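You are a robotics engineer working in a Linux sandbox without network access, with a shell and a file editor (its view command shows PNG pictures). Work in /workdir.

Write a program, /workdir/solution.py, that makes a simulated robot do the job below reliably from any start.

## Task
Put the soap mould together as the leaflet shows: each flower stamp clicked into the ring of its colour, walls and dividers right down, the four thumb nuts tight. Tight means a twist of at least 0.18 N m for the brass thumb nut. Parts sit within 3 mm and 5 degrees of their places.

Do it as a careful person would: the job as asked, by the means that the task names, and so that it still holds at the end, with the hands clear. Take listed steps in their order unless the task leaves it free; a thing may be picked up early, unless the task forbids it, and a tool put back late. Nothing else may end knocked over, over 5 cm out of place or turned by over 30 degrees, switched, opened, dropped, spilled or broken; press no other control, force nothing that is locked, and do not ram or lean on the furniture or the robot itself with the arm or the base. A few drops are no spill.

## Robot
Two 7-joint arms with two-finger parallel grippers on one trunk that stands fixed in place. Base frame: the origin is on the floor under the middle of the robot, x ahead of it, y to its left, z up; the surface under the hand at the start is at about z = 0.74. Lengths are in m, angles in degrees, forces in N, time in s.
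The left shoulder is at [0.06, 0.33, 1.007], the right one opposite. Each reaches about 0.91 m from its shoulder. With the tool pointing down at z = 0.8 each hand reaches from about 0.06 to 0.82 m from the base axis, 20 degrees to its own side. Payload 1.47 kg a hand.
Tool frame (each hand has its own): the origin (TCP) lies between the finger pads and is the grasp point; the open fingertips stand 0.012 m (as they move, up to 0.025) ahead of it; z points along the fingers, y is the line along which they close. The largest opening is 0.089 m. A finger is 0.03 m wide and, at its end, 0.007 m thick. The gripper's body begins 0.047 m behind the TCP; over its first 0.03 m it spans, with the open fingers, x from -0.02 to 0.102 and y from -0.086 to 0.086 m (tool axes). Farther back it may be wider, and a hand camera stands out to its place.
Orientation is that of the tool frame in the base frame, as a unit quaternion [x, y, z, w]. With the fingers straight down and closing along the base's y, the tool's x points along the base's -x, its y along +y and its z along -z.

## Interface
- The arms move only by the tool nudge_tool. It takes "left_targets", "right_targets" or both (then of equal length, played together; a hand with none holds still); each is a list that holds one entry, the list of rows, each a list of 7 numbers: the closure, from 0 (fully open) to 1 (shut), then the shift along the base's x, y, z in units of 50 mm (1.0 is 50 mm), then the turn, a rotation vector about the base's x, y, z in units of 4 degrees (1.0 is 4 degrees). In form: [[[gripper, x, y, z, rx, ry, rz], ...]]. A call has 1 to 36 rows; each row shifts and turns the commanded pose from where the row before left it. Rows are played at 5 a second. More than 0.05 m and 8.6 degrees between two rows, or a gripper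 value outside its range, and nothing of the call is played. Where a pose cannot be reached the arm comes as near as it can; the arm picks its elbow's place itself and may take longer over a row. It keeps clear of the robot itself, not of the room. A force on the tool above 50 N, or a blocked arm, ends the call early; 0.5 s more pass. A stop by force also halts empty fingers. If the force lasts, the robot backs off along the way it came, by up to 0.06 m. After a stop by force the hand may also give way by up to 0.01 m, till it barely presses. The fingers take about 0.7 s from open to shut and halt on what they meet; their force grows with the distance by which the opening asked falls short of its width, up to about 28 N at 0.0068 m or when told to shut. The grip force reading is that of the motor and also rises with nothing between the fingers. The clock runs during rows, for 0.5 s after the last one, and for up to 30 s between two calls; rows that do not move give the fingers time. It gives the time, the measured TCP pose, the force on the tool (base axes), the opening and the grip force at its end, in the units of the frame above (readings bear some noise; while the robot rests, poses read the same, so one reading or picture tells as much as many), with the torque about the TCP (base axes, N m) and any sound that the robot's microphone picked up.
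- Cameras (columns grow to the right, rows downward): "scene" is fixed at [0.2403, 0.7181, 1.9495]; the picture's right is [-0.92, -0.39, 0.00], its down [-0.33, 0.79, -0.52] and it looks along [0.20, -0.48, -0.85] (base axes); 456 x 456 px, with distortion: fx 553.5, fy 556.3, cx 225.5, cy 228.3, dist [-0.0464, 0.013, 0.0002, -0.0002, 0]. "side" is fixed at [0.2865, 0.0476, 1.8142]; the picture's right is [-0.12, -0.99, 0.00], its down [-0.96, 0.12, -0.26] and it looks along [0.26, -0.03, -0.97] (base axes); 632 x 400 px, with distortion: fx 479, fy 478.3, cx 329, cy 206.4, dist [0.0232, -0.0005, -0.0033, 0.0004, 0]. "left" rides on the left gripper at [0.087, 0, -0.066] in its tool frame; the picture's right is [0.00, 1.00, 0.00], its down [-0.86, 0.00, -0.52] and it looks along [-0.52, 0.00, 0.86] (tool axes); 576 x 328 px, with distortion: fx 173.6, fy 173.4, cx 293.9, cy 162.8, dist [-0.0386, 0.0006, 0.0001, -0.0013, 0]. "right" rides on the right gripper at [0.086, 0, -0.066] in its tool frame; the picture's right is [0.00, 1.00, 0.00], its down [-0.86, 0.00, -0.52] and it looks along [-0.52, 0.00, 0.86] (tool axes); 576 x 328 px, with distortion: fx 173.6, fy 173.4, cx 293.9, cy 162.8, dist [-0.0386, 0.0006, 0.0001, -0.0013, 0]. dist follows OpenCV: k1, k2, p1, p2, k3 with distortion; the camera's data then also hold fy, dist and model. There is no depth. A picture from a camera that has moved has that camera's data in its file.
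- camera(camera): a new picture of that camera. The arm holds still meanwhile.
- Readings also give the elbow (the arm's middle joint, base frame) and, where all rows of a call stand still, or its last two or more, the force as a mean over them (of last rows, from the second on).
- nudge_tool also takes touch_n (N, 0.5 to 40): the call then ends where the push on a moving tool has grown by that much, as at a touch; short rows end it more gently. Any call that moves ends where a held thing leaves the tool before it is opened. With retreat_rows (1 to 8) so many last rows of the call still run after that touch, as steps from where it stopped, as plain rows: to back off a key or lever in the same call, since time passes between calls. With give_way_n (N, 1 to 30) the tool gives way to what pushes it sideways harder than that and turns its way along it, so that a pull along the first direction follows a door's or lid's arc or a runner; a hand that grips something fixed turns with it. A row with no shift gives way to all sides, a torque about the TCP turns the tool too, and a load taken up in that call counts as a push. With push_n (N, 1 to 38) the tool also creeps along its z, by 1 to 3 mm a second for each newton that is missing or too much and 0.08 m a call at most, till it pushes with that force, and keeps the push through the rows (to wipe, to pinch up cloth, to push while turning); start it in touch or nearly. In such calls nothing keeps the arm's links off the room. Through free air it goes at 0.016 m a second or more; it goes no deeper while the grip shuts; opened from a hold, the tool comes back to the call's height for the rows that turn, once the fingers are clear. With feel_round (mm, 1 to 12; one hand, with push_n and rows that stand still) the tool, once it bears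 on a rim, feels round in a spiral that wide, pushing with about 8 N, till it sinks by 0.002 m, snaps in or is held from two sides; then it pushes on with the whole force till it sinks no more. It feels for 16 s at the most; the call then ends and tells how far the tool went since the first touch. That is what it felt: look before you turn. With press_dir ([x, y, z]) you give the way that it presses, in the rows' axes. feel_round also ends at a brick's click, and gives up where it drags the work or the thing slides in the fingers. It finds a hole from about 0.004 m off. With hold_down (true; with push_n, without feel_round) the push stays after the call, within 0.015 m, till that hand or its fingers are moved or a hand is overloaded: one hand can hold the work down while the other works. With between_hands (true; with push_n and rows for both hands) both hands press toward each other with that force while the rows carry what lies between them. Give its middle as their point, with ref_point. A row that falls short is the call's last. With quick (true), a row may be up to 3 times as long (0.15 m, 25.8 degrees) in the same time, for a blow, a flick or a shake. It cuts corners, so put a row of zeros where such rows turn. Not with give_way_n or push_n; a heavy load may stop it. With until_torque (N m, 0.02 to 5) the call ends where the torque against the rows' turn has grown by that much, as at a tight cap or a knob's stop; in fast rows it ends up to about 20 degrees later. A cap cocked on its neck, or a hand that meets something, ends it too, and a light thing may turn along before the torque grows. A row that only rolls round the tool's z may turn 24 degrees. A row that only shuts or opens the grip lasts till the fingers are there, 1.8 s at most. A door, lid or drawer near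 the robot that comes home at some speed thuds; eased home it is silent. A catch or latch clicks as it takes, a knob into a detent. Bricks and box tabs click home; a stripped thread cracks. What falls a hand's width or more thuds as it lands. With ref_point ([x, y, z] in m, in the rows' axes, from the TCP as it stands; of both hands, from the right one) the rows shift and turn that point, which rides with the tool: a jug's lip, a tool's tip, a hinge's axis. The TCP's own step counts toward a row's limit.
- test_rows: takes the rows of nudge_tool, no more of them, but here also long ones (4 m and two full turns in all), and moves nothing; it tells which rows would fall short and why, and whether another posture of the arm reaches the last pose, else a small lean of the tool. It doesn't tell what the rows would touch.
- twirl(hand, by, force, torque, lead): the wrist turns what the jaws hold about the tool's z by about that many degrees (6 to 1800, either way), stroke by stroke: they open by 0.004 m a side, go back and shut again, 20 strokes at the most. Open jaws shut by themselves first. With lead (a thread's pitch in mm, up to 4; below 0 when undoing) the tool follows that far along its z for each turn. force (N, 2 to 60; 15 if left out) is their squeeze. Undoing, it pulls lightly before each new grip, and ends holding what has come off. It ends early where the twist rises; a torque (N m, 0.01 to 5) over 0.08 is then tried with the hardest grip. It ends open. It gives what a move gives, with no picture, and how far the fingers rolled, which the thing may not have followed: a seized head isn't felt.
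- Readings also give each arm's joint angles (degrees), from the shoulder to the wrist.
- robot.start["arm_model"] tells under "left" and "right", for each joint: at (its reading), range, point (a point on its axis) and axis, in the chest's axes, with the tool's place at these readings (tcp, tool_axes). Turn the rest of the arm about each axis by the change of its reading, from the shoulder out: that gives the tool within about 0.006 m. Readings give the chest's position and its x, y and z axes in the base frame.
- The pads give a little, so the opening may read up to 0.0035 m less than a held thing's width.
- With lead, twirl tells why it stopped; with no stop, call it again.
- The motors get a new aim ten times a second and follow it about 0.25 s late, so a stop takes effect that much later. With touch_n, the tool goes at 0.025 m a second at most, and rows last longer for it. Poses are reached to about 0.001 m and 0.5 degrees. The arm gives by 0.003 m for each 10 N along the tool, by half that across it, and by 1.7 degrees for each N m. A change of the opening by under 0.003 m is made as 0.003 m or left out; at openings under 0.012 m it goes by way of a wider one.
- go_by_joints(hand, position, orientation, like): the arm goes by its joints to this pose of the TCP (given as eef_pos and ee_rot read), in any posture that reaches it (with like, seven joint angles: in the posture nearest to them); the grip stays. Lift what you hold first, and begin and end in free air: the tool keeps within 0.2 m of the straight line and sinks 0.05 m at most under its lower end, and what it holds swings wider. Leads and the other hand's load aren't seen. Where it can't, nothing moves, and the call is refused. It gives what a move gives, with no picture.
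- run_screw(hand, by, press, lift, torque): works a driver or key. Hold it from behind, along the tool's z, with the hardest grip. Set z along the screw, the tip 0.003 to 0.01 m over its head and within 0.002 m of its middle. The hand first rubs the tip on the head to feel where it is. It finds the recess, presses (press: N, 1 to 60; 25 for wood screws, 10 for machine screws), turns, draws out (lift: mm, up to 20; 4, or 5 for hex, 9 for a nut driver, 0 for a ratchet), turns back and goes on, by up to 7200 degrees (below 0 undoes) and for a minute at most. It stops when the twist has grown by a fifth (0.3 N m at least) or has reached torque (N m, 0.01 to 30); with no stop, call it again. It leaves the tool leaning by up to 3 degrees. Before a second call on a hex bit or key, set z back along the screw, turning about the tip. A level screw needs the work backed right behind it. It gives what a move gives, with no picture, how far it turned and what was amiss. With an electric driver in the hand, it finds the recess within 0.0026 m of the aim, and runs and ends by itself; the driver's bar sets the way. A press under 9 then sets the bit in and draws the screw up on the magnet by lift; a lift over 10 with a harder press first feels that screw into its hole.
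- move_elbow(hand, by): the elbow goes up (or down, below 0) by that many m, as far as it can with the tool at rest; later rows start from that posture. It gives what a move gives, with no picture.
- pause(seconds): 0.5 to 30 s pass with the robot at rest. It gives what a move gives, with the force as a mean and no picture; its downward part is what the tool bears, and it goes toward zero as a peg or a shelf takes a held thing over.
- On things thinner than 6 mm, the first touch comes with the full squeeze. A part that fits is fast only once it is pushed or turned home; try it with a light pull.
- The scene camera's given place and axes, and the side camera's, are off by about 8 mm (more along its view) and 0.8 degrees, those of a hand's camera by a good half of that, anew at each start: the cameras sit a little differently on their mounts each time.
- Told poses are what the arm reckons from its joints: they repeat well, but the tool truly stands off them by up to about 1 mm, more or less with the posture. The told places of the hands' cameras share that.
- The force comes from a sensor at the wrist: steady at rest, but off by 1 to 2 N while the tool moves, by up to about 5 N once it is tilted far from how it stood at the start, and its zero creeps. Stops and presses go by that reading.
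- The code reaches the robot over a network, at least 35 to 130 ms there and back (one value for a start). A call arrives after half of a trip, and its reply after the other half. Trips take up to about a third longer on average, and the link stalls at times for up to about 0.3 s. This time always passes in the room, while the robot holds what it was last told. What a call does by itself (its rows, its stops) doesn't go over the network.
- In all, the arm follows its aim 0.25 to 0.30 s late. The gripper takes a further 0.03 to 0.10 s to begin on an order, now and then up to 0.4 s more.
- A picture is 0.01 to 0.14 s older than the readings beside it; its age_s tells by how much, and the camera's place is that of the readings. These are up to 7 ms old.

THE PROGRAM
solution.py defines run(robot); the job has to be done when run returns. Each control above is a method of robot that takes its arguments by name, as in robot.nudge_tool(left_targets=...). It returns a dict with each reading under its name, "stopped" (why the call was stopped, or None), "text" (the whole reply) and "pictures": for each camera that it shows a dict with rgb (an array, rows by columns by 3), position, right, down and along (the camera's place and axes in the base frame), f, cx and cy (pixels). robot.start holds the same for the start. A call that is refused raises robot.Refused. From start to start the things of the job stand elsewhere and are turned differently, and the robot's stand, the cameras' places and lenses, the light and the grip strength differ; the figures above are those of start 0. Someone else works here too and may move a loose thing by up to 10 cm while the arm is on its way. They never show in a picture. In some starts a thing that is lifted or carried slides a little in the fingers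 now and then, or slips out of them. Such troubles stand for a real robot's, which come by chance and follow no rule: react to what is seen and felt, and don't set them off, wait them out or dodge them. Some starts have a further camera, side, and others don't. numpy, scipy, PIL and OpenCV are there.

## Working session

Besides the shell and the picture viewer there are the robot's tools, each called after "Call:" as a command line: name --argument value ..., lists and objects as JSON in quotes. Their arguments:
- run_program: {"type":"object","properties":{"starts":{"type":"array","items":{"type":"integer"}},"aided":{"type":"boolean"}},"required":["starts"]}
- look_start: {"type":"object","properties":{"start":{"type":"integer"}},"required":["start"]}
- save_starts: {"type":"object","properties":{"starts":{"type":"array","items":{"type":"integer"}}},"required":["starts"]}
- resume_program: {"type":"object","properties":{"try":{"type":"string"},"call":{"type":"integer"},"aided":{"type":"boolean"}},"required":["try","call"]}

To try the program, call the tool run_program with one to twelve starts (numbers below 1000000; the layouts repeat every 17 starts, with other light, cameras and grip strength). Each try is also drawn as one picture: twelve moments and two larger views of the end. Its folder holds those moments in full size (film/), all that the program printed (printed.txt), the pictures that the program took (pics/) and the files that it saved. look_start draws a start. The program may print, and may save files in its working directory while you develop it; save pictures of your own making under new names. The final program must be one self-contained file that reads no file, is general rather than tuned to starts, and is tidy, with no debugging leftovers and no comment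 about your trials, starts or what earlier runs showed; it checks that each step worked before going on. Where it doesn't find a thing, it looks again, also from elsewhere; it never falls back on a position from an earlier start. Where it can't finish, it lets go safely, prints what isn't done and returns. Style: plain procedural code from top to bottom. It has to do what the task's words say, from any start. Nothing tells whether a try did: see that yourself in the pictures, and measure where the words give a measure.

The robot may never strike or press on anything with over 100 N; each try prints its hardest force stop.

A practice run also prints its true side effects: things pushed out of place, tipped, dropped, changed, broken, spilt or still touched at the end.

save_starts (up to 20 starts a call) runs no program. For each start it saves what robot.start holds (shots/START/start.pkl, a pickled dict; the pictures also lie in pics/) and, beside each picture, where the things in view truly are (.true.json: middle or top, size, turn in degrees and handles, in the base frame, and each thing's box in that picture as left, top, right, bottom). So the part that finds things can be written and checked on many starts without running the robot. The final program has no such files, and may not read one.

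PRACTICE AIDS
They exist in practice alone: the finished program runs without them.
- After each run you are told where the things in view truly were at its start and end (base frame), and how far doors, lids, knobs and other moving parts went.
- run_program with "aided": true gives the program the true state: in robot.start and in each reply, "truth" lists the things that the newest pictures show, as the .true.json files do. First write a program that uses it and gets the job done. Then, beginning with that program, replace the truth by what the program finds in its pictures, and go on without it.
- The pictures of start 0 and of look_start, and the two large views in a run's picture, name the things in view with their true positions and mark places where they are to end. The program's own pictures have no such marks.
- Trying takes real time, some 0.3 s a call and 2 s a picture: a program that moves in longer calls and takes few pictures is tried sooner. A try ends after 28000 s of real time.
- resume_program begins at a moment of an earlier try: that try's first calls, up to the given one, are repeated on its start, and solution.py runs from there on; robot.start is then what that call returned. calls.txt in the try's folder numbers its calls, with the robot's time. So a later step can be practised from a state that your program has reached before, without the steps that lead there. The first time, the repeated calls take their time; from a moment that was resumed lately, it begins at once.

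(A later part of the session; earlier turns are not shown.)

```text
truly, at the end (base frame, m): soap mould board middle [0.531, 0.062, 0.783], turned -2.0 degrees; long side wall middle [0.535, 0.15, 0.782], turned 178.0 degrees; blue end wall middle [0.445, 0.065, 0.782], turned -92.0 degrees; wooden clamp bar middle [0.634, 0.057, 0.811], turned -2.0 degrees; long side wall middle [0.528, -0.026, 0.782], turned -2.0 degrees; blue end wall middle [0.618, 0.057, 0.782], turned 88.0 degrees; wooden clamp bar middle [0.429, 0.066, 0.811], turned 178.0 degrees; long divider with two notches middle [0.531, 0.062, 0.782], turned -3.0 degrees; cross divider with one notch middle [0.504, 0.063, 0.783], turned -92.0 degrees; cross divider with one notch middle [0.559, 0.06, 0.783], turned -92.0 degrees; orange flower stamp middle [0.478, 0.104, 0.767], turned 172.0 degrees; orange flower stamp middle [0.475, 0.024, 0.767], turned -19.0 degrees; purple flower stamp middle [0.53, 0.022, 0.767], turned -62.0 degrees; purple flower stamp middle [0.533, 0.102, 0.767], turned 1.0 degrees; green flower stamp middle [0.585, 0.02, 0.767], turned -82.0 degrees; green flower stamp middle [0.588, 0.1, 0.767], turned -104.0 degrees
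 -0.  -0.2  0. ] 0.71/41
#864 t1687    measure nut [-0.1  0.2 -0.7 -0. ] 0.61/84
#864 t1687 TROUBLE the nut is not where it was ['assemble', 'advance', 'fit_part', 'take']
#864 t1687 GATHER nut (636.9 -298.0 738.5 y-0.0) the nut is not where it was
#879 t1719 gathered
Looking again: the nut is not where it was.
#902 t1769    mould [-0.   0.1  0.   0. ] 0.80
#902 t1769 survey cpu14 ['orange', 'purple', 'green'] board 531,61,-2; side wall 528,-26,-2; side wall 535,149,178; end wall 618,57,88; stamp 477,103,58; stamp 474,23,73; stamp 532,101,13; stamp 529,21,-2; stamp 584,19,-2; stamp 587,99,-2; end wall 445,65,-92; bar 425,66,-92; bar 639,56,88; cross divider 505,61,88; long divider 530,60,178; cross divider 559,60,88; nut 427,153,-2; nut 642,144,-2; rack 720,319,99; nut 459,-367,0; nut 635,-298,-0;
#902 t1769 == FIT nut yellow orange right (635.0 -298.0 739.1 y-0.0) -> (635.8 -30.3 816.7 y-2.2) grip (0.0 0.0 29.0 y180.0) o50
#906 t1794    measure nut [ 2.   0.1 -0.2  0. ] 0.63/41
#908 t1797    measure nut [-0.2  0.  -0.5 -0. ] 0.61/84
#912 t1804    mould [ 1.  -1.2  1.1 -0.1] 0.65 | nut [-0.7 -1.  -0.9 -0.   0.   0. ] 0.45/33
#912 t1804 TROUBLE the nut has slipped in the fingers ['advance', 'fit_part', 'insert', 'line_up', 'measure_load']
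#925 t1819    bear 4 floor757.4 end (636.8 -298.4 767.3 y179.5) side1.6 n12 776.1:0 773.8:0 773.1:0 771.5:0 769.2:0 768.1:0 767.3:1 767.3:4 767.3:1
#927 t1822 GATHER nut (637.0 -298.8 738.4 y0.0) the nut has slipped in the fingers
#941 t1852 gathered
Looking again: the nut has slipped in the fingers.
#964 t1901    mould [-0.3 -0.  -0.8  0. ] 0.81
#964 t1901 survey cpu12 ['orange', 'purple', 'green'] board 531,61,-2; side wall 528,-26,-2; side wall 535,149,178; end wall 618,57,88; stamp 477,104,58; stamp 474,24,73; stamp 532,102,13; stamp 529,22,-2; stamp 584,19,-2; stamp 587,99,-2; end wall 445,65,-92; bar 425,66,-92; bar 639,56,88; cross divider 505,61,88; long divider 530,60,178; cross divider 559,60,88; nut 427,153,-2; nut 642,144,-2; rack 720,319,99; nut 459,-367,-0; nut 635,-299,0;
#964 t1901 == FIT nut yellow orange right (634.9 -299.1 739.2 y0.0) -> (635.8 -30.2 817.0 y-2.2) grip (0.0 0.0 29.0 y180.0) o50
#968 t1924    measure nut [ 2.   0.3 -0.  -0. ] 0.49/41
#968 t1924 TROUBLE the nut is not where it was ['assemble', 'advance', 'fit_part', 'take']
#968 t1924 GATHER nut (636.9 -298.8 739.2 y-0.0) the nut is not where it was
#982 t1955 gathered
Not finished: the nut is not where it was. Still to be fitted: 2 x nut.

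start 103: the program ran to its end; ended at 1482 s after 876 calls; force stops 0; side effects: none; picture: runs/020_start103/film.png
truly, at the start (base frame, m): soap mould board middle [0.588, 0.071, 0.783], turned -83.0 degrees; long side wall middle [0.349, 0.343, 0.762], turned -99.0 degrees; blue end wall middle [0.586, -0.117, 0.762], turned 16.0 degrees; wooden clamp bar middle [0.638, -0.323, 0.746], turned -81.0 degrees; long side wall middle [0.435, 0.364, 0.762], turned -73.0 degrees; blue end wall middle [0.588, -0.228, 0.762], turned 26.0 degrees; wooden clamp bar middle [0.716, -0.429, 0.746], turned 95.0 degrees; long divider with two notches middle [0.571, 0.346, 0.77], turned -107.0 degrees; cross divider with one notch middle [0.626, 0.329, 0.77], turned -107.0 degrees; cross divider with one notch middle [0.682, 0.312, 0.77], turned -107.0 degrees; orange flower stamp middle [0.377, -0.105, 0.747], turned -85.0 degrees; orange flower stamp middle [0.464, -0.266, 0.747], turned -76.0 degrees; purple flower stamp middle [0.375, -0.193, 0.747], turned -100.0 degrees; purple flower stamp middle [0.459, -0.112, 0.747], turned -39.0 degrees; green flower stamp middle [0.377, -0.35, 0.747], turned 103.0 degrees; green flower stamp middle [0.444, -0.178, 0.747], turned -117.0 degrees
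truly, at the end (base frame, m): soap mould board middle [0.569, 0.053, 0.783], turned -82.0 degrees; long side wall middle [0.482, 0.042, 0.782], turned -82.0 degrees; blue end wall middle [0.558, 0.14, 0.782], turned -172.0 degrees; wooden clamp bar middle [0.583, -0.048, 0.811], turned -82.0 degrees; long side wall middle [0.656, 0.066, 0.782], turned 98.0 degrees; blue end wall middle [0.581, -0.033, 0.782], turned 8.0 degrees; wooden clamp bar middle [0.555, 0.156, 0.811], turned 98.0 degrees; long divider with two notches middle [0.569, 0.054, 0.782], turned -82.0 degrees; cross divider with one notch middle [0.566, 0.08, 0.783], turned 8.0 degrees; cross divider with one notch middle [0.572, 0.026, 0.783], turned 8.0 degrees; orange flower stamp middle [0.601, 0.113, 0.767], turned -93.0 degrees; orange flower stamp middle [0.522, 0.102, 0.767], turned -114.0 degrees; purple flower stamp middle [0.529, 0.048, 0.767], turned -107.0 degrees; purple flower stamp middle [0.609, 0.059, 0.767], turned -76.0 degrees; green flower stamp middle [0.537, -0.007, 0.767], turned 66.0 degrees; green flower stamp middle [0.616, 0.004, 0.767], turned -124.0 degrees
1.7 48.6 786.2 y-164.9) o50.0 stopped in row 9 (right hand): the force on the tool changed by as much as was asked
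#816 t1338 TROUBLE the right arm did not get to its place (stopped in row 9 (right hand): the force on the tool changed by as much as was asked; the commanded pose now lies on the row's line, as far along as the tool got) ['assemble', 'advance', 'fit_part', 'take', 'move']
#816 t1338 GATHER nut (430.6 47.4 739.6 y0.0) the right arm did not get to its place (stopped in row 9 (right hand): the force on the tool changed by as much as was asked; the commanded pose now lies on the row's line, as far along as the tool got)
#831 t1370 gathered
Looking again: the right arm did not get to its place (stopped in row 9 (right hand): the force on the tool changed by as much as was asked; the commanded pose now lies on the row's line, as far along as the tool got).
#854 t1418    mould [ 0.1 -0.1 -0.1  0. ] 0.84
#854 t1418 survey cpu15 ['green', 'purple', 'orange'] board 569,55,98; side wall 656,68,98; side wall 483,43,-82; end wall 557,141,-172; end wall 581,-31,8; bar 554,162,-172; bar 584,-51,8; cross divider 566,82,-172; long divider 570,55,98; cross divider 573,28,-172; stamp 522,105,-37; stamp 601,116,-7; stamp 529,50,-7; stamp 609,61,-37; stamp 616,6,-7; stamp 537,-4,-37; rack 627,331,73; nut 433,-359,-0; nut 532,-430,-0; nut 431,50,-0; nut 913,-320,0;
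#854 t1418 == FIT nut yellow orange right (430.9 50.3 739.4 y-0.0) -> (467.6 150.5 816.1 y-7.2) grip (0.0 0.0 29.0 y-165.0) o50
#857 t1438    measure nut [-1.  -2.2 -0.1 -0. ] 0.98/41
#858 t1441    ! nudge_tool (430.7 49.1 786.1 y-165.4) o50.0 stopped in row 9 (right hand): the force on the tool changed by as much as was asked
#858 t1441 TROUBLE the right arm did not get to its place (stopped in row 9 (right hand): the force on the tool changed by as much as was asked; the commanded pose now lies on the row's line, as far along as the tool got) ['assemble', 'advance', 'fit_part', 'take', 'move']
#858 t1441 GATHER nut (429.9 48.1 739.3 y-0.0) the right arm did not get to its place (stopped in row 9 (right hand): the force on the tool changed by as much as was asked; the commanded pose now lies on the row's line, as far along as the tool got)
#873 t1471 gathered
Not finished: the right arm did not get to its place (stopped in row 9 (right hand): the force on the tool changed by as much as was asked; the commanded pose now lies on the row's line, as far along as the tool got). Still to be fitted: 4 x nut.

start 104: the program ran to its end; ended at 1736 s after 863 calls; force stops 0; side effects: none; picture: runs/020_start104/film.png
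truly, at the start (base frame, m): soap mould board middle [0.608, 0.022, 0.783], turned -97.0 degrees; long side wall middle [0.357, 0.264, 0.762], turned -90.0 degrees; blue end wall middle [0.586, -0.149, 0.762], turned 6.0 degrees; wooden clamp bar middle [0.513, -0.396, 0.746], turned -65.0 degrees; long side wall middle [0.407, 0.27, 0.762], turned -92.0 degrees; blue end wall middle [0.603, -0.271, 0.762], turned 158.0 degrees; wooden clamp bar middle [0.601, -0.551, 0.746], turned -118.0 degrees; long divider with two notches middle [0.568, 0.303, 0.77], turned -114.0 degrees; cross divider with one notch middle [0.621, 0.279, 0.77], turned -114.0 degrees; cross divider with one notch middle [0.674, 0.255, 0.77], turned -114.0 degrees; orange flower stamp middle [0.297, -0.128, 0.747], turned 150.0 degrees; orange flower stamp middle [0.35, -0.363, 0.747], turned -66.0 degrees; purple flower stamp middle [0.394, -0.138, 0.747], turned -67.0 degrees; purple flower stamp middle [0.482, -0.28, 0.747], turned -82.0 degrees; green flower stamp middle [0.288, -0.312, 0.747], turned 56.0 degrees; green flower stamp middle [0.391, -0.209, 0.747], turned -106.0 degrees
truly, at the end (base frame, m): soap mould board middle [0.569, 0.023, 0.783], turned -96.0 degrees; long side wall middle [0.482, 0.032, 0.782], turned -96.0 degrees; blue end wall middle [0.56, -0.063, 0.782], turned -6.0 degrees; wooden clamp bar middle [0.579, 0.126, 0.811], turned 84.0 degrees; long side wall middle [0.656, 0.015, 0.782], turned 84.0 degrees; blue end wall middle [0.578, 0.11, 0.782], turned 174.0 degrees; wooden clamp bar middle [0.558, -0.079, 0.811], turned -96.0 degrees; long divider with two notches middle [0.569, 0.023, 0.782], turned -96.0 degrees; cross divider with one notch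 middle [0.572, 0.05, 0.783], turned -6.0 degrees; cross divider with one notch middle [0.566, -0.004, 0.783], turned -6.0 degrees; orange flower stamp middle [0.614, 0.074, 0.767], turned 144.0 degrees; orange flower stamp middle [0.535, 0.082, 0.767], turned -72.0 degrees; purple flower stamp middle [0.609, 0.019, 0.767], turned -73.0 degrees; purple flower stamp middle [0.529, 0.028, 0.767], turned -87.0 degrees; green flower stamp middle [0.523, -0.027, 0.767], turned 50.0 degrees; green flower stamp middle [0.603, -0.035, 0.767], turned -112.0 degrees
28,27,-6; stamp 523,-26,-6; nut 492,139,-6; rack 620,279,66; nut 369,-498,0; nut 294,-430,0; nut 425,4,-0;
#757 t1444 == FIT nut yellow orange left (425.5 3.5 740.3 y-0.0) -> (665.8 122.2 817.5 y9.2) grip (0.0 0.0 29.0 y165.0) o50
#761 t1473    measure nut [0.5 0.  0.  0. ] 1.00/41
#763 t1476    measure nut [ 0. -0.  0.  0.] 1.00/41
#763 t1476 TROUBLE the nut is not where it was ['assemble', 'advance', 'fit_part', 'take']
#763 t1476 GATHER nut (426.0 3.5 740.3 y-0.0) the nut is not where it was
#777 t1505 gathered
Looking again: the nut is not where it was.
#799 t1556    mould [-0.  -0.1  0.1  0. ] 0.81
#799 t1556 survey cpu18 ['green', 'purple', 'orange'] board 568,24,84; stamp 608,20,-6; stamp 602,-34,-6; side wall 656,15,84; side wall 482,33,-96; end wall 578,110,174; end wall 560,-63,-5; bar 579,131,174; bar 557,-84,-5; cross divider 566,-4,175; cross divider 572,50,174; long divider 569,25,84; stamp 534,81,-6; stamp 613,75,-6; stamp 528,27,-6; stamp 523,-26,-6; nut 492,140,-6; rack 620,279,66; nut 368,-498,0; nut 293,-430,0; nut 426,3,0;
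#799 t1556 == FIT nut yellow orange left (425.6 3.5 740.3 y0.0) -> (665.9 122.3 817.7 y9.2) grip (0.0 0.0 29.0 y165.0) o50
#803 t1586    measure nut [ 0.3 -0.2 -0.  -0. ] 1.00/40
#805 t1589    measure nut [-0.  0. -0. -0.] 1.00/40
#805 t1589 TROUBLE the nut is not where it was ['assemble', 'advance', 'fit_part', 'take']
#805 t1589 GATHER nut (425.9 3.3 740.2 y0.0) the nut is not where it was
#819 t1618 gathered
Looking again: the nut is not where it was.
#841 t1667    mould [-0.1 -0.1  0.2  0.1] 0.81
#841 t1667 survey cpu15 ['green', 'purple', 'orange'] board 568,24,84; stamp 608,20,-6; stamp 602,-34,-6; side wall 656,15,84; side wall 482,33,-96; end wall 577,110,174; end wall 560,-62,-5; bar 579,131,174; bar 557,-84,-5; cross divider 566,-4,175; cross divider 571,50,174; long divider 569,25,84; stamp 534,81,-6; stamp 613,75,-6; stamp 528,27,-6; stamp 523,-26,-6; nut 492,140,-6; rack 620,279,66; nut 368,-498,0; nut 293,-431,0; nut 425,4,0;
#841 t1667 == FIT nut yellow orange left (425.5 3.6 740.1 y0.0) -> (665.8 122.5 817.9 y9.2) grip (0.0 0.0 29.0 y165.0) o50
#845 t1693    measure nut [0.6 0.  0.1 0. ] 1.00/41
#847 t1697    measure nut [ 0.1 -0.   0.1  0. ] 1.00/41
#847 t1697 TROUBLE the nut is not where it was ['assemble', 'advance', 'fit_part', 'take']
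#847 t1697 GATHER nut (426.1 3.6 740.3 y0.0) the nut is not where it was
#861 t1726 gathered
Not finished: the nut is not where it was. Still to be fitted: 3 x nut.

start 105: the program ran to its end; ended at 1996 s after 870 calls; force stops 0; side effects: none; picture: runs/020_start105/film.png
truly, at the start (base frame, m): soap mould board middle [0.692, -0.034, 0.783], turned 81.0 degrees; long side wall middle [0.497, 0.208, 0.762], turned -101.0 degrees; blue end wall middle [0.701, -0.24, 0.762], turned 162.0 degrees; wooden clamp bar middle [0.581, -0.555, 0.746], turned -104.0 degrees; long side wall middle [0.583, 0.265, 0.762], turned -104.0 degrees; blue end wall middle [0.655, -0.359, 0.762], turned 45.0 degrees; wooden clamp bar middle [0.671, -0.464, 0.746], turned -94.0 degrees; long divider with two notches middle [0.677, 0.215, 0.77], turned -75.0 degrees; cross divider with one notch middle [0.733, 0.23, 0.77], turned -75.0 degrees; cross divider with one notch middle [0.79, 0.244, 0.77], turned -75.0 degrees; orange flower stamp middle [0.494, -0.15, 0.747], turned -119.0 degrees; orange flower stamp middle [0.557, -0.346, 0.747], turned -112.0 degrees; purple flower stamp middle [0.461, -0.323, 0.747], turned 163.0 degrees; purple flower stamp middle [0.578, -0.212, 0.747], turned -53.0 degrees; green flower stamp middle [0.462, -0.385, 0.747], turned -97.0 degrees; green flower stamp middle [0.507, -0.215, 0.747], turned 3.0 degrees
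truly, at the end (base frame, m): soap mould board middle [0.532, -0.033, 0.783], turned 81.0 degrees; long side wall middle [0.446, -0.02, 0.782], turned -99.0 degrees; blue end wall middle [0.547, 0.052, 0.782], turned 171.0 degrees; wooden clamp bar middle [0.516, -0.135, 0.811], turned -99.0 degrees; long side wall middle [0.619, -0.047, 0.782], turned 81.0 degrees; blue end wall middle [0.518, -0.12, 0.782], turned -9.0 degrees; wooden clamp bar middle [0.549, 0.068, 0.811], turned 81.0 degrees; long divider with two notches middle [0.533, -0.034, 0.782], turned -100.0 degrees; cross divider with one notch middle [0.529, -0.061, 0.783], turned -9.0 degrees; cross divider with one notch middle [0.538, -0.007, 0.783], turned 171.0 degrees; orange flower stamp middle [0.484, -0.081, 0.767], turned -113.0 degrees; orange flower stamp middle [0.563, -0.094, 0.767], turned -109.0 degrees; purple flower stamp middle [0.493, -0.027, 0.767], turned 173.0 degrees; purple flower stamp middle [0.572, -0.04, 0.767], turned -18.0 degrees; green flower stamp middle [0.502, 0.027, 0.767], turned -90.0 degrees; green flower stamp middle [0.581, 0.015, 0.767], turned 8.0 degrees
,6; rack 732,230,105; nut 496,-440,0;
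#798 t1678 == FIT nut yellow orange right (495.8 -439.7 739.7 y0.0) -> (635.1 59.4 817.0 y6.0) grip (0.0 0.0 29.0 y165.0) o50
#802 t1699    measure nut [-0.3 -0.1  0.1  0. ] 1.00/41
#804 t1702    measure nut [ 0.2 -0.   0.3 -0. ] 0.97/87
#806 t1707    ! nudge_tool (622.7 -241.9 869.0 y167.5) o0.0 heard: thud / stopped in row 18 (right hand): the held thing left the tool; the commanded pose is now the measured one
#806 t1707 TROUBLE the right arm did not get to its place (stopped in row 18 (right hand): the held thing left the tool; the commanded pose is now the measured one) ['advance', 'fit_part', 'insert', 'travel', 'move']
#806 t1707    NOT HELD o0.0
#806 t1707 GATHER nut (622.7 -242.0 840.0 y2.5) the right arm did not get to its place (stopped in row 18 (right hand): the held thing left the tool; the commanded pose is now the measured one)
#820 t1736 gathered
Looking again: the right arm did not get to its place (stopped in row 18 (right hand): the held thing left the tool; the commanded pose is now the measured one).
#842 t1783    mould [-0.1 -0.  -0.2 -0. ] 0.84
#842 t1783 survey cpu12 ['orange', 'purple', 'green'] board 532,-33,81; side wall 618,-47,81; side wall 446,-19,-99; end wall 546,52,171; end wall 518,-119,-9; bar 549,73,171; bar 515,-139,-9; cross divider 528,-60,171; cross divider 536,-7,-9; long divider 533,-34,81; stamp 484,-82,6; stamp 563,-94,6; stamp 492,-28,6; stamp 571,-41,36; stamp 580,14,6; stamp 501,27,6; nut 462,87,36; nut 602,-153,6; nut 429,-126,6; rack 732,230,105; nut 612,-295,-0;
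#842 t1783 == FIT nut yellow orange right (612.2 -294.5 739.6 y-0.0) -> (635.0 59.7 816.7 y6.0) grip (0.0 0.0 29.0 y165.0) o50
#846 t1805    measure nut [-0.1 -0.1 -0.1  0. ] 0.93/41
#848 t1808    measure nut [ 0.1 -0.   0.3  0. ] 0.92/76
#851 t1816    mould [-0.1 -1.   1.4 -0.1] 0.85 | nut [ 0.3 -0.   0.8 -0.  -0.   0. ] 1.00/33
#864 t1830    bear 3 floor850.4 end (635.9 59.4 852.8 y170.6) side1.3 n9 860.5:0 859.0:0 857.7:0 856.8:0 855.5:0 854.5:0 852.8:-4 852.8:4 852.8:1
#865 t1894    ! twirl (636.3 59.3 850.6 y40.4) o39.5 fingers rolled: 1030.0 / strokes: 7
#866 t1954    ! twirl (635.9 59.5 847.1 y40.1) o39.5 fingers rolled: 900.0 / strokes: 6
#867 t1989    ! twirl (636.7 59.1 845.9 y161.5) o39.5 fingers rolled: 282.0 / strokes: 4 / stopped: the twist at the wrist rose to the torque asked for
#869 t1990    mould [ 0.3 -0.2 -0.   0.1] 0.84 | nut [ 0.2  0.2 -0.8  0.  -0.   0. ] 0.98/41
The mould is assembled.

start 106: the program ran to its end; ended at 1674 s after 706 calls; force stops 0; side effects: none; picture: runs/020_start106/film.png
truly, at the start (base frame, m): soap mould board middle [0.541, 0.115, 0.783], turned -82.0 degrees; long side wall middle [0.317, 0.367, 0.762], turned -84.0 degrees; blue end wall middle [0.582, -0.064, 0.762], turned 6.0 degrees; wooden clamp bar middle [0.565, -0.195, 0.746], turned -94.0 degrees; long side wall middle [0.386, 0.415, 0.762], turned 101.0 degrees; blue end wall middle [0.539, -0.124, 0.762], turned 0.0 degrees; wooden clamp bar middle [0.595, -0.306, 0.746], turned 79.0 degrees; long divider with two notches middle [0.5, 0.415, 0.77], turned -82.0 degrees; cross divider with one notch middle [0.558, 0.423, 0.77], turned -82.0 degrees; cross divider with one notch middle [0.615, 0.431, 0.77], turned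 -82.0 degrees; orange flower stamp middle [0.356, -0.068, 0.747], turned 82.0 degrees; orange flower stamp middle [0.409, -0.186, 0.747], turned -90.0 degrees; purple flower stamp middle [0.33, -0.138, 0.747], turned -87.0 degrees; purple flower stamp middle [0.366, 0.01, 0.747], turned 162.0 degrees; green flower stamp middle [0.411, -0.243, 0.747], turned -21.0 degrees; green flower stamp middle [0.396, -0.121, 0.747], turned -96.0 degrees
truly, at the end (base frame, m): soap mould board middle [0.52, 0.096, 0.783], turned -82.0 degrees; long side wall middle [0.434, 0.084, 0.782], turned -83.0 degrees; blue end wall middle [0.509, 0.182, 0.782], turned -173.0 degrees; wooden clamp bar middle [0.534, -0.006, 0.811], turned -82.0 degrees; long side wall middle [0.608, 0.107, 0.782], turned 98.0 degrees; blue end wall middle [0.533, 0.01, 0.782], turned 8.0 degrees; wooden clamp bar middle [0.507, 0.198, 0.811], turned 97.0 degrees; long divider with two notches middle [0.521, 0.096, 0.782], turned -83.0 degrees; cross divider with one notch middle [0.518, 0.123, 0.783], turned 7.0 degrees; cross divider with one notch middle [0.525, 0.069, 0.783], turned 7.0 degrees; orange flower stamp middle [0.474, 0.145, 0.767], turned 74.0 degrees; orange flower stamp middle [0.553, 0.156, 0.767], turned -98.0 degrees; purple flower stamp middle [0.481, 0.091, 0.767], turned -94.0 degrees; purple flower stamp middle [0.56, 0.101, 0.767], turned 154.0 degrees; green flower stamp middle [0.488, 0.036, 0.767], turned -29.0 degrees; green flower stamp middle [0.567, 0.047, 0.767], turned -103.0 degrees
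e nut [ 0.1 -0.3  0.2  0. ] 0.99/86
#638 t1137    mould [ 0.3 -2.  -0.2 -0.1] 0.86 | nut [-0.5 -0.   0.5 -0.1  0.   0. ] 1.00/41
#650 t1148    bear 3 floor850.1 end (594.6 215.3 853.5 y-172.4) side1.9 n8 859.5:0 858.1:0 856.7:0 855.4:0 853.5:-2 853.5:2 853.5:5 853.5:1
#651 t1211    ! twirl (593.7 214.9 849.0 y-23.0) o39.6 fingers rolled: 1110.0 / strokes: 7
#652 t1270    ! twirl (593.7 214.9 845.9 y-23.2) o39.6 fingers rolled: 900.0 / strokes: 6
#653 t1294    ! twirl (593.2 215.1 845.1 y53.9) o39.6 fingers rolled: 134.0 / strokes: 3 / stopped: the twist at the wrist rose to the torque asked for
#655 t1296    mould [-0.3  0.3 -0.8  0. ] 0.88 | nut [-1.1 -0.8 -0.   0.   0.   0. ] 0.88/41
#655 t1296 == FIT nut yellow orange right (454.6 -376.4 739.9 y-0.0) -> (449.9 -22.7 816.8 y-7.2) grip (0.0 0.0 29.0 y105.0) o50
#659 t1308    measure nut [-0.1  0.6  0.2  0. ] 0.93/42
#661 t1311    measure nut [ 0.1  0.  -0.4 -0. ] 0.95/86
#664 t1318    mould [ 0.2  1.4  0.1 -0.1] 0.83 | nut [ 0.3 -0.8  0.4 -0.   0.   0. ] 0.84/32
#675 t1329    bear 3 floor849.5 end (448.0 -21.4 854.1 y97.7) side2.0 n7 858.8:-0 857.5:0 856.2:0 854.9:-0 854.1:0 854.1:3 854.1:1
#676 t1388    ! twirl (448.2 -23.5 851.1 y67.4) o40.8 fingers rolled: 930.0 / strokes: 6
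#677 t1447    ! twirl (447.7 -22.8 848.1 y57.9) o40.5 fingers rolled: 910.0 / strokes: 6
#678 t1482    ! twirl (447.1 -22.6 847.0 y151.4) o39.6 fingers rolled: 310.0 / strokes: 4 / stopped: the twist at the wrist rose to the torque asked for
#680 t1483    mould [-0.1  0.7 -0.2 -0.2] 0.93 | nut [-1.2 -0.1 -0.3 -0.  -0.   0. ] 1.00/41
#680 t1483 == FIT nut yellow orange right (443.8 -294.4 740.3 y-0.0) -> (620.7 0.3 816.7 y-7.5) grip (0.0 0.0 29.0 y-165.0) o50
#683 t1489    measure nut [-0.1  0.  -0.   0. ] 1.00/41
#685 t1492    measure nut [ 0.2 -0.1  0.3 -0. ] 0.97/89
#688 t1499    mould [ 0.4  0.2  0.3 -0. ] 0.84 | nut [ 0.7  0.6  0.9  0.   0.  -0. ] 1.00/34
#700 t1511    bear 3 floor849.1 end (619.5 0.1 853.9 y-172.4) side2.9 n8 858.7:0 857.4:-0 855.9:-0 854.4:0 853.9:1 853.9:3 853.9:4 853.9:1
#701 t1573    ! twirl (620.6 0.1 851.6 y47.0) o39.6 fingers rolled: 1040.0 / strokes: 7
#702 t1633    ! twirl (621.2 0.1 849.1 y36.8) o39.6 fingers rolled: 910.0 / strokes: 6
#703 t1666    ! twirl (620.9 0.2 848.7 y-127.6) o39.6 fingers rolled: 207.0 / strokes: 4 / stopped: the twist at the wrist rose to the torque asked for
#705 t1668    mould [-0.7  0.4 -0.   0. ] 0.84 | nut [ 0.   0.3  0.9  0.   0.  -0. ] 0.95/40
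The mould is assembled.

start 107: the program ran to its end; ended at 2025 s after 877 calls; force stops 0; side effects: none; picture: runs/020_start107/film.png
truly, at the start (base frame, m): soap mould board middle [0.695, 0.2, 0.783], turned -91.0 degrees; long side wall middle [0.429, 0.435, 0.762], turned -81.0 degrees; blue end wall middle [0.72, 0.009, 0.762], turned -7.0 degrees; wooden clamp bar middle [0.855, -0.117, 0.746], turned -89.0 degrees; long side wall middle [0.482, 0.526, 0.762], turned -88.0 degrees; blue end wall middle [0.705, -0.042, 0.762], turned 6.0 degrees; wooden clamp bar middle [0.668, -0.321, 0.746], turned -84.0 degrees; long divider with two notches middle [0.605, 0.437, 0.77], turned -63.0 degrees; cross divider with one notch middle [0.656, 0.463, 0.77], turned -63.0 degrees; cross divider with one notch middle [0.708, 0.489, 0.77], turned -63.0 degrees; orange flower stamp middle [0.469, 0.014, 0.747], turned -73.0 degrees; orange flower stamp middle [0.667, -0.127, 0.747], turned -114.0 degrees; purple flower stamp middle [0.493, -0.059, 0.747], turned -112.0 degrees; purple flower stamp middle [0.521, 0.07, 0.747], turned -157.0 degrees; green flower stamp middle [0.475, -0.216, 0.747], turned -30.0 degrees; green flower stamp middle [0.593, -0.016, 0.747], turned -83.0 degrees
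truly, at the end (base frame, m): soap mould board middle [0.505, 0.11, 0.783], turned -90.0 degrees; long side wall middle [0.417, 0.11, 0.782], turned -90.0 degrees; blue end wall middle [0.505, 0.197, 0.782], turned 180.0 degrees; wooden clamp bar middle [0.504, 0.213, 0.811], turned 90.0 degrees; long side wall middle [0.593, 0.11, 0.782], turned 90.0 degrees; blue end wall middle [0.504, 0.024, 0.782], turned 0.0 degrees; wooden clamp bar middle [0.504, 0.008, 0.811], turned -90.0 degrees; long divider with two notches middle [0.505, 0.11, 0.782], turned -91.0 degrees; cross divider with one notch middle [0.505, 0.083, 0.783], turned 0.0 degrees; cross divider with one notch middle [0.505, 0.138, 0.783], turned 0.0 degrees; orange flower stamp middle [0.545, 0.165, 0.767], turned -57.0 degrees; orange flower stamp middle [0.465, 0.165, 0.767], turned -100.0 degrees; purple flower stamp middle [0.545, 0.11, 0.767], turned -113.0 degrees; purple flower stamp middle [0.465, 0.11, 0.767], turned -142.0 degrees; green flower stamp middle [0.464, 0.055, 0.767], turned -29.0 degrees; green flower stamp middle [0.544, 0.055, 0.767], turned -82.0 degrees
-0. ] 1.00/41
#807 t1458    measure nut [0.2 0.1 0.5 0. ] 0.99/85
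#810 t1464    mould [ 0.2  0.4 -0.3  0.1] 0.76 | nut [-0.2  0.2  1.4  0.   0.1 -0. ] 0.97/32
#820 t1476    bear 3 floor849.1 end (418.6 218.6 854.3 y-134.6) side2.7 n6 859.1:0 857.7:0 856.5:0 854.3:-2 854.3:3 854.3:1
#821 t1539    ! twirl (417.2 217.6 851.8 y5.2) o39.6 fingers rolled: 1120.0 / strokes: 7
#822 t1600    ! twirl (417.4 217.9 848.2 y5.2) o40.5 fingers rolled: 900.0 / strokes: 6
#823 t1623    ! twirl (417.6 218.1 847.7 y94.8) o39.6 fingers rolled: 131.0 / strokes: 3 / stopped: the twist at the wrist rose to the torque asked for
#825 t1625    mould [ 0.8  1.  -0.6 -0. ] 0.84 | nut [-0.1 -0.8  0.7 -0.   0.   0. ] 0.93/41
#825 t1625 == FIT nut yellow orange right (573.5 -264.1 739.4 y-0.0) -> (417.6 3.2 816.9 y0.2) grip (0.0 0.0 29.0 y180.0) o50
#829 t1638    measure nut [-0.6 -0.3  0.   0. ] 1.00/41
#831 t1641    measure nut [ 0.4 -0.   0.7  0. ] 0.95/87
#834 t1649    mould [-0.7  0.3  0.5 -0.2] 0.77 | nut [ 1.   0.4  1.1 -0.   0.   0. ] 0.96/23
#845 t1661    bear 3 floor849.2 end (415.8 2.5 854.8 y-179.5) side0.8 n7 859.1:0 858.1:-0 857.0:0 855.6:0 854.8:0 854.8:3 854.8:1
#846 t1723    ! twirl (418.4 2.6 851.1 y70.0) o40.0 fingers rolled: 1010.0 / strokes: 7
#847 t1784    ! twirl (417.6 2.2 847.4 y70.0) o40.7 fingers rolled: 900.0 / strokes: 6
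#848 t1828    ! twirl (417.7 2.7 847.1 y-139.0) o40.5 fingers rolled: 384.0 / strokes: 5 / stopped: the twist at the wrist rose to the torque asked for
#850 t1829    mould [ 0.  -0.1  0.3 -0.2] 0.79 | nut [ 0.  -0.7 -0.9  0.   0.  -0. ] 0.93/41
#850 t1829 == FIT nut yellow orange right (721.0 -236.7 739.4 y-0.0) -> (591.7 2.7 817.7 y-0.2) grip (0.0 0.0 29.0 y180.0) o50
#853 t1836    measure nut [-0.7 -0.1  0.   0. ] 1.00/42
#855 t1839    measure nut [ 0.3 -0.1  0.4 -0. ] 0.97/88
#858 t1846    mould [ 0.  -0.4 -0.4  0. ] 0.86 | nut [-0.4  0.3  0.6 -0.   0.1  0. ] 0.98/46
#870 t1859    bear 3 floor849.6 end (592.9 2.0 852.8 y179.9) side6.4 n8 860.1:0 858.8:0 857.4:0 856.0:-0 854.7:0 853.2:-6 852.8:4 852.8:2
#871 t1922    ! twirl (592.3 1.3 849.6 y39.2) o40.7 fingers rolled: 1040.0 / strokes: 7
#872 t1983    ! twirl (591.9 1.5 845.2 y38.6) o40.7 fingers rolled: 900.0 / strokes: 6
#873 t2017    ! twirl (593.1 2.0 842.5 y-150.2) o40.5 fingers rolled: 236.0 / strokes: 4 / stopped: the twist at the wrist rose to the torque asked for
#875 t2018    mould [ 0.2  0.2 -0.1  0. ] 0.89 | nut [ 0.3 -0.4 -0.1 -0.   0.   0. ] 0.90/41
The mould is assembled.

start 108: the program ran to its end; ended at 1048 s after 550 calls; force stops 0; side effects: none; picture: runs/020_start108/film.png
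truly, at the start (base frame, m): soap mould board middle [0.704, 0.015, 0.783], turned -88.0 degrees; long side wall middle [0.45, 0.308, 0.762], turned -71.0 degrees; blue end wall middle [0.723, -0.168, 0.762], turned 9.0 degrees; wooden clamp bar middle [0.784, -0.283, 0.746], turned 99.0 degrees; long side wall middle [0.53, 0.317, 0.762], turned -84.0 degrees; blue end wall middle [0.699, -0.216, 0.762], turned 3.0 degrees; wooden clamp bar middle [0.81, -0.38, 0.746], turned -95.0 degrees; long divider with two notches middle [0.631, 0.281, 0.77], turned -100.0 degrees; cross divider with one notch middle [0.688, 0.27, 0.77], turned -100.0 degrees; cross divider with one notch middle [0.745, 0.26, 0.77], turned -100.0 degrees; orange flower stamp middle [0.498, -0.057, 0.747], turned -120.0 degrees; orange flower stamp middle [0.599, -0.363, 0.747], turned 31.0 degrees; purple flower stamp middle [0.499, -0.208, 0.747], turned -73.0 degrees; purple flower stamp middle [0.561, -0.185, 0.747], turned -49.0 degrees; green flower stamp middle [0.522, -0.377, 0.747], turned -94.0 degrees; green flower stamp middle [0.557, -0.285, 0.747], turned -75.0 degrees
truly, at the end (base frame, m): soap mould board middle [0.535, -0.023, 0.783], turned -87.0 degrees; long side wall middle [0.45, 0.308, 0.762], turned -71.0 degrees; blue end wall middle [0.723, -0.168, 0.762], turned 9.0 degrees; wooden clamp bar middle [0.784, -0.283, 0.746], turned 99.0 degrees; long side wall middle [0.53, 0.317, 0.762], turned -84.0 degrees; blue end wall middle [0.699, -0.216, 0.762], turned 3.0 degrees; wooden clamp bar middle [0.81, -0.38, 0.746], turned -95.0 degrees; long divider with two notches middle [0.631, 0.281, 0.77], turned -100.0 degrees; cross divider with one notch middle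 [0.688, 0.27, 0.77], turned -100.0 degrees; cross divider with one notch middle [0.745, 0.26, 0.77], turned -100.0 degrees; orange flower stamp middle [0.492, 0.03, 0.767], turned -118.0 degrees; orange flower stamp middle [0.572, 0.034, 0.767], turned 33.0 degrees; purple flower stamp middle [0.498, -0.054, 0.767], turned -74.0 degrees; purple flower stamp middle [0.575, -0.021, 0.767], turned -46.0 degrees; green flower stamp middle [0.499, -0.086, 0.773], turned -77.0 degrees; green flower stamp middle [0.577, -0.076, 0.767], turned -73.0 degrees
8,-171; cross divider 745,261,80; long divider 630,279,80; cross divider 686,264,80; stamp 599,-363,-0; nut 662,-389,-0; nut 581,361,0; nut 420,220,0; nut 560,-519,-0; rack 687,268,80;
#471 t838 == FIT stamp orange right (598.8 -363.0 739.1 y-0.0) -> (571.9 34.2 759.8 y2.7) grip (0.0 0.0 26.5 y90.0) o58
#475 t869    measure stamp [-0.7 -0.2  0.1 -0. ] 1.00/41
#477 t872    measure stamp [ 0.1 -0.2  0.5  0. ] 1.00/75
#480 t881    mould [-0.5  0.3  0.4  0.1] 0.80 | stamp [-0.4 -0.7  1.1  0.1 -0.   0. ] 0.89/37
#492 t893    bear 10 floor780.6 end (571.8 34.8 787.1 y92.1) side1.6 n8 795.1:-0 791.0:-0 787.1:-0 787.0:4 787.0:8 786.9:9 786.9:10 787.1:0
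#502 t903    ! nudge_tool (572.1 34.4 797.6 y92.3) o0.0 heard: snap
#503 t905    bear 43 floor792.4 end (571.9 34.4 797.8 y92.6) side3.2 n8 805.1:0 801.2:0 799.0:2 798.9:9 798.9:12 798.7:18 797.6:22 797.8:1
#505 t906    mould [ 0.  -0.3 -0.4 -0. ] 0.80 | stamp [ 0.4  0.5 -0.3  0.   0.  -0. ] 0.89/38
#505 t906 TROUBLE no stamp is to be seen ['assemble', 'advance']
Looking again: no stamp is to be seen.
#528 t954    mould [-0.1 -0.1 -0.  -0. ] 0.77
#528 t954    mould [-0.1 -0.  -0.2 -0. ] 0.77
#528 t954    mould [ 0.6  0.9 -0.1  0.1] 0.27
#528 t954 survey cpu23 ['green', 'purple', 'orange'] board 535,-23,93; stamp 492,30,3; stamp 575,-20,3; stamp 577,-75,3; stamp 572,35,3; side wall 530,318,-84; side wall 449,309,-71; end wall 723,-168,9; end wall 699,-216,3; bar 810,-385,-5; bar 783,-278,-171; cross divider 688,271,80; cross divider 745,260,80; long divider 631,283,80; nut 662,-389,-0; nut 581,361,0; nut 420,220,-0; nut 560,-519,-0; rack 688,272,80;
#528 t954 TROUBLE no stamp is to be seen ['assemble', 'advance']
Looking again: no stamp is to be seen.
#549 t1021    mould [-0.1 -0.1 -0.1  0. ] 0.77
#549 t1021    mould [-0.1 -0.  -0.3  0. ] 0.77
#549 t1021    mould [ 0.3 -0.2 -0.3 -0.2] 0.26
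#549 t1021 survey cpu22 ['green', 'purple', 'orange'] board 535,-23,93; stamp 492,29,3; stamp 575,-20,3; stamp 577,-75,3; stamp 572,35,3; side wall 530,318,-84; side wall 449,309,-71; end wall 723,-168,9; end wall 699,-216,3; bar 810,-385,-5; bar 783,-278,-171; long divider 630,279,80; cross divider 745,261,80; cross divider 688,271,80; nut 662,-389,-0; nut 420,220,0; nut 581,361,0; nut 560,-519,-0; rack 687,270,80;
#549 t1021 TROUBLE no stamp is to be seen ['assemble', 'advance']
Not finished: no stamp is to be seen. Still to be fitted: 2 x stamp, 2 x side wall, 2 x end wall, 1 x long divider, 2 x cross divider, 2 x bar, 4 x nut.

start 109: the program ran to its end; ended at 1256 s after 731 calls; force stops 0; side effects: none; picture: runs/020_start109/film.png
truly, at the start (base frame, m): soap mould board middle [0.709, 0.049, 0.783], turned -94.0 degrees; long side wall middle [0.495, 0.4, 0.762], turned -98.0 degrees; blue end wall middle [0.73, -0.133, 0.762], turned 7.0 degrees; wooden clamp bar middle [0.699, -0.272, 0.746], turned -78.0 degrees; long side wall middle [0.556, 0.31, 0.762], turned -87.0 degrees; blue end wall middle [0.807, -0.2, 0.762], turned 6.0 degrees; wooden clamp bar middle [0.715, -0.424, 0.746], turned -74.0 degrees; long divider with two notches middle [0.661, 0.297, 0.77], turned -83.0 degrees; cross divider with one notch middle [0.719, 0.304, 0.77], turned -83.0 degrees; cross divider with one notch middle [0.776, 0.31, 0.77], turned -83.0 degrees; orange flower stamp middle [0.515, -0.033, 0.747], turned -120.0 degrees; orange flower stamp middle [0.525, -0.345, 0.747], turned 53.0 degrees; purple flower stamp middle [0.516, -0.099, 0.747], turned -83.0 degrees; purple flower stamp middle [0.597, -0.131, 0.747], turned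 -132.0 degrees; green flower stamp middle [0.484, -0.215, 0.747], turned -113.0 degrees; green flower stamp middle [0.557, -0.201, 0.747], turned -77.0 degrees
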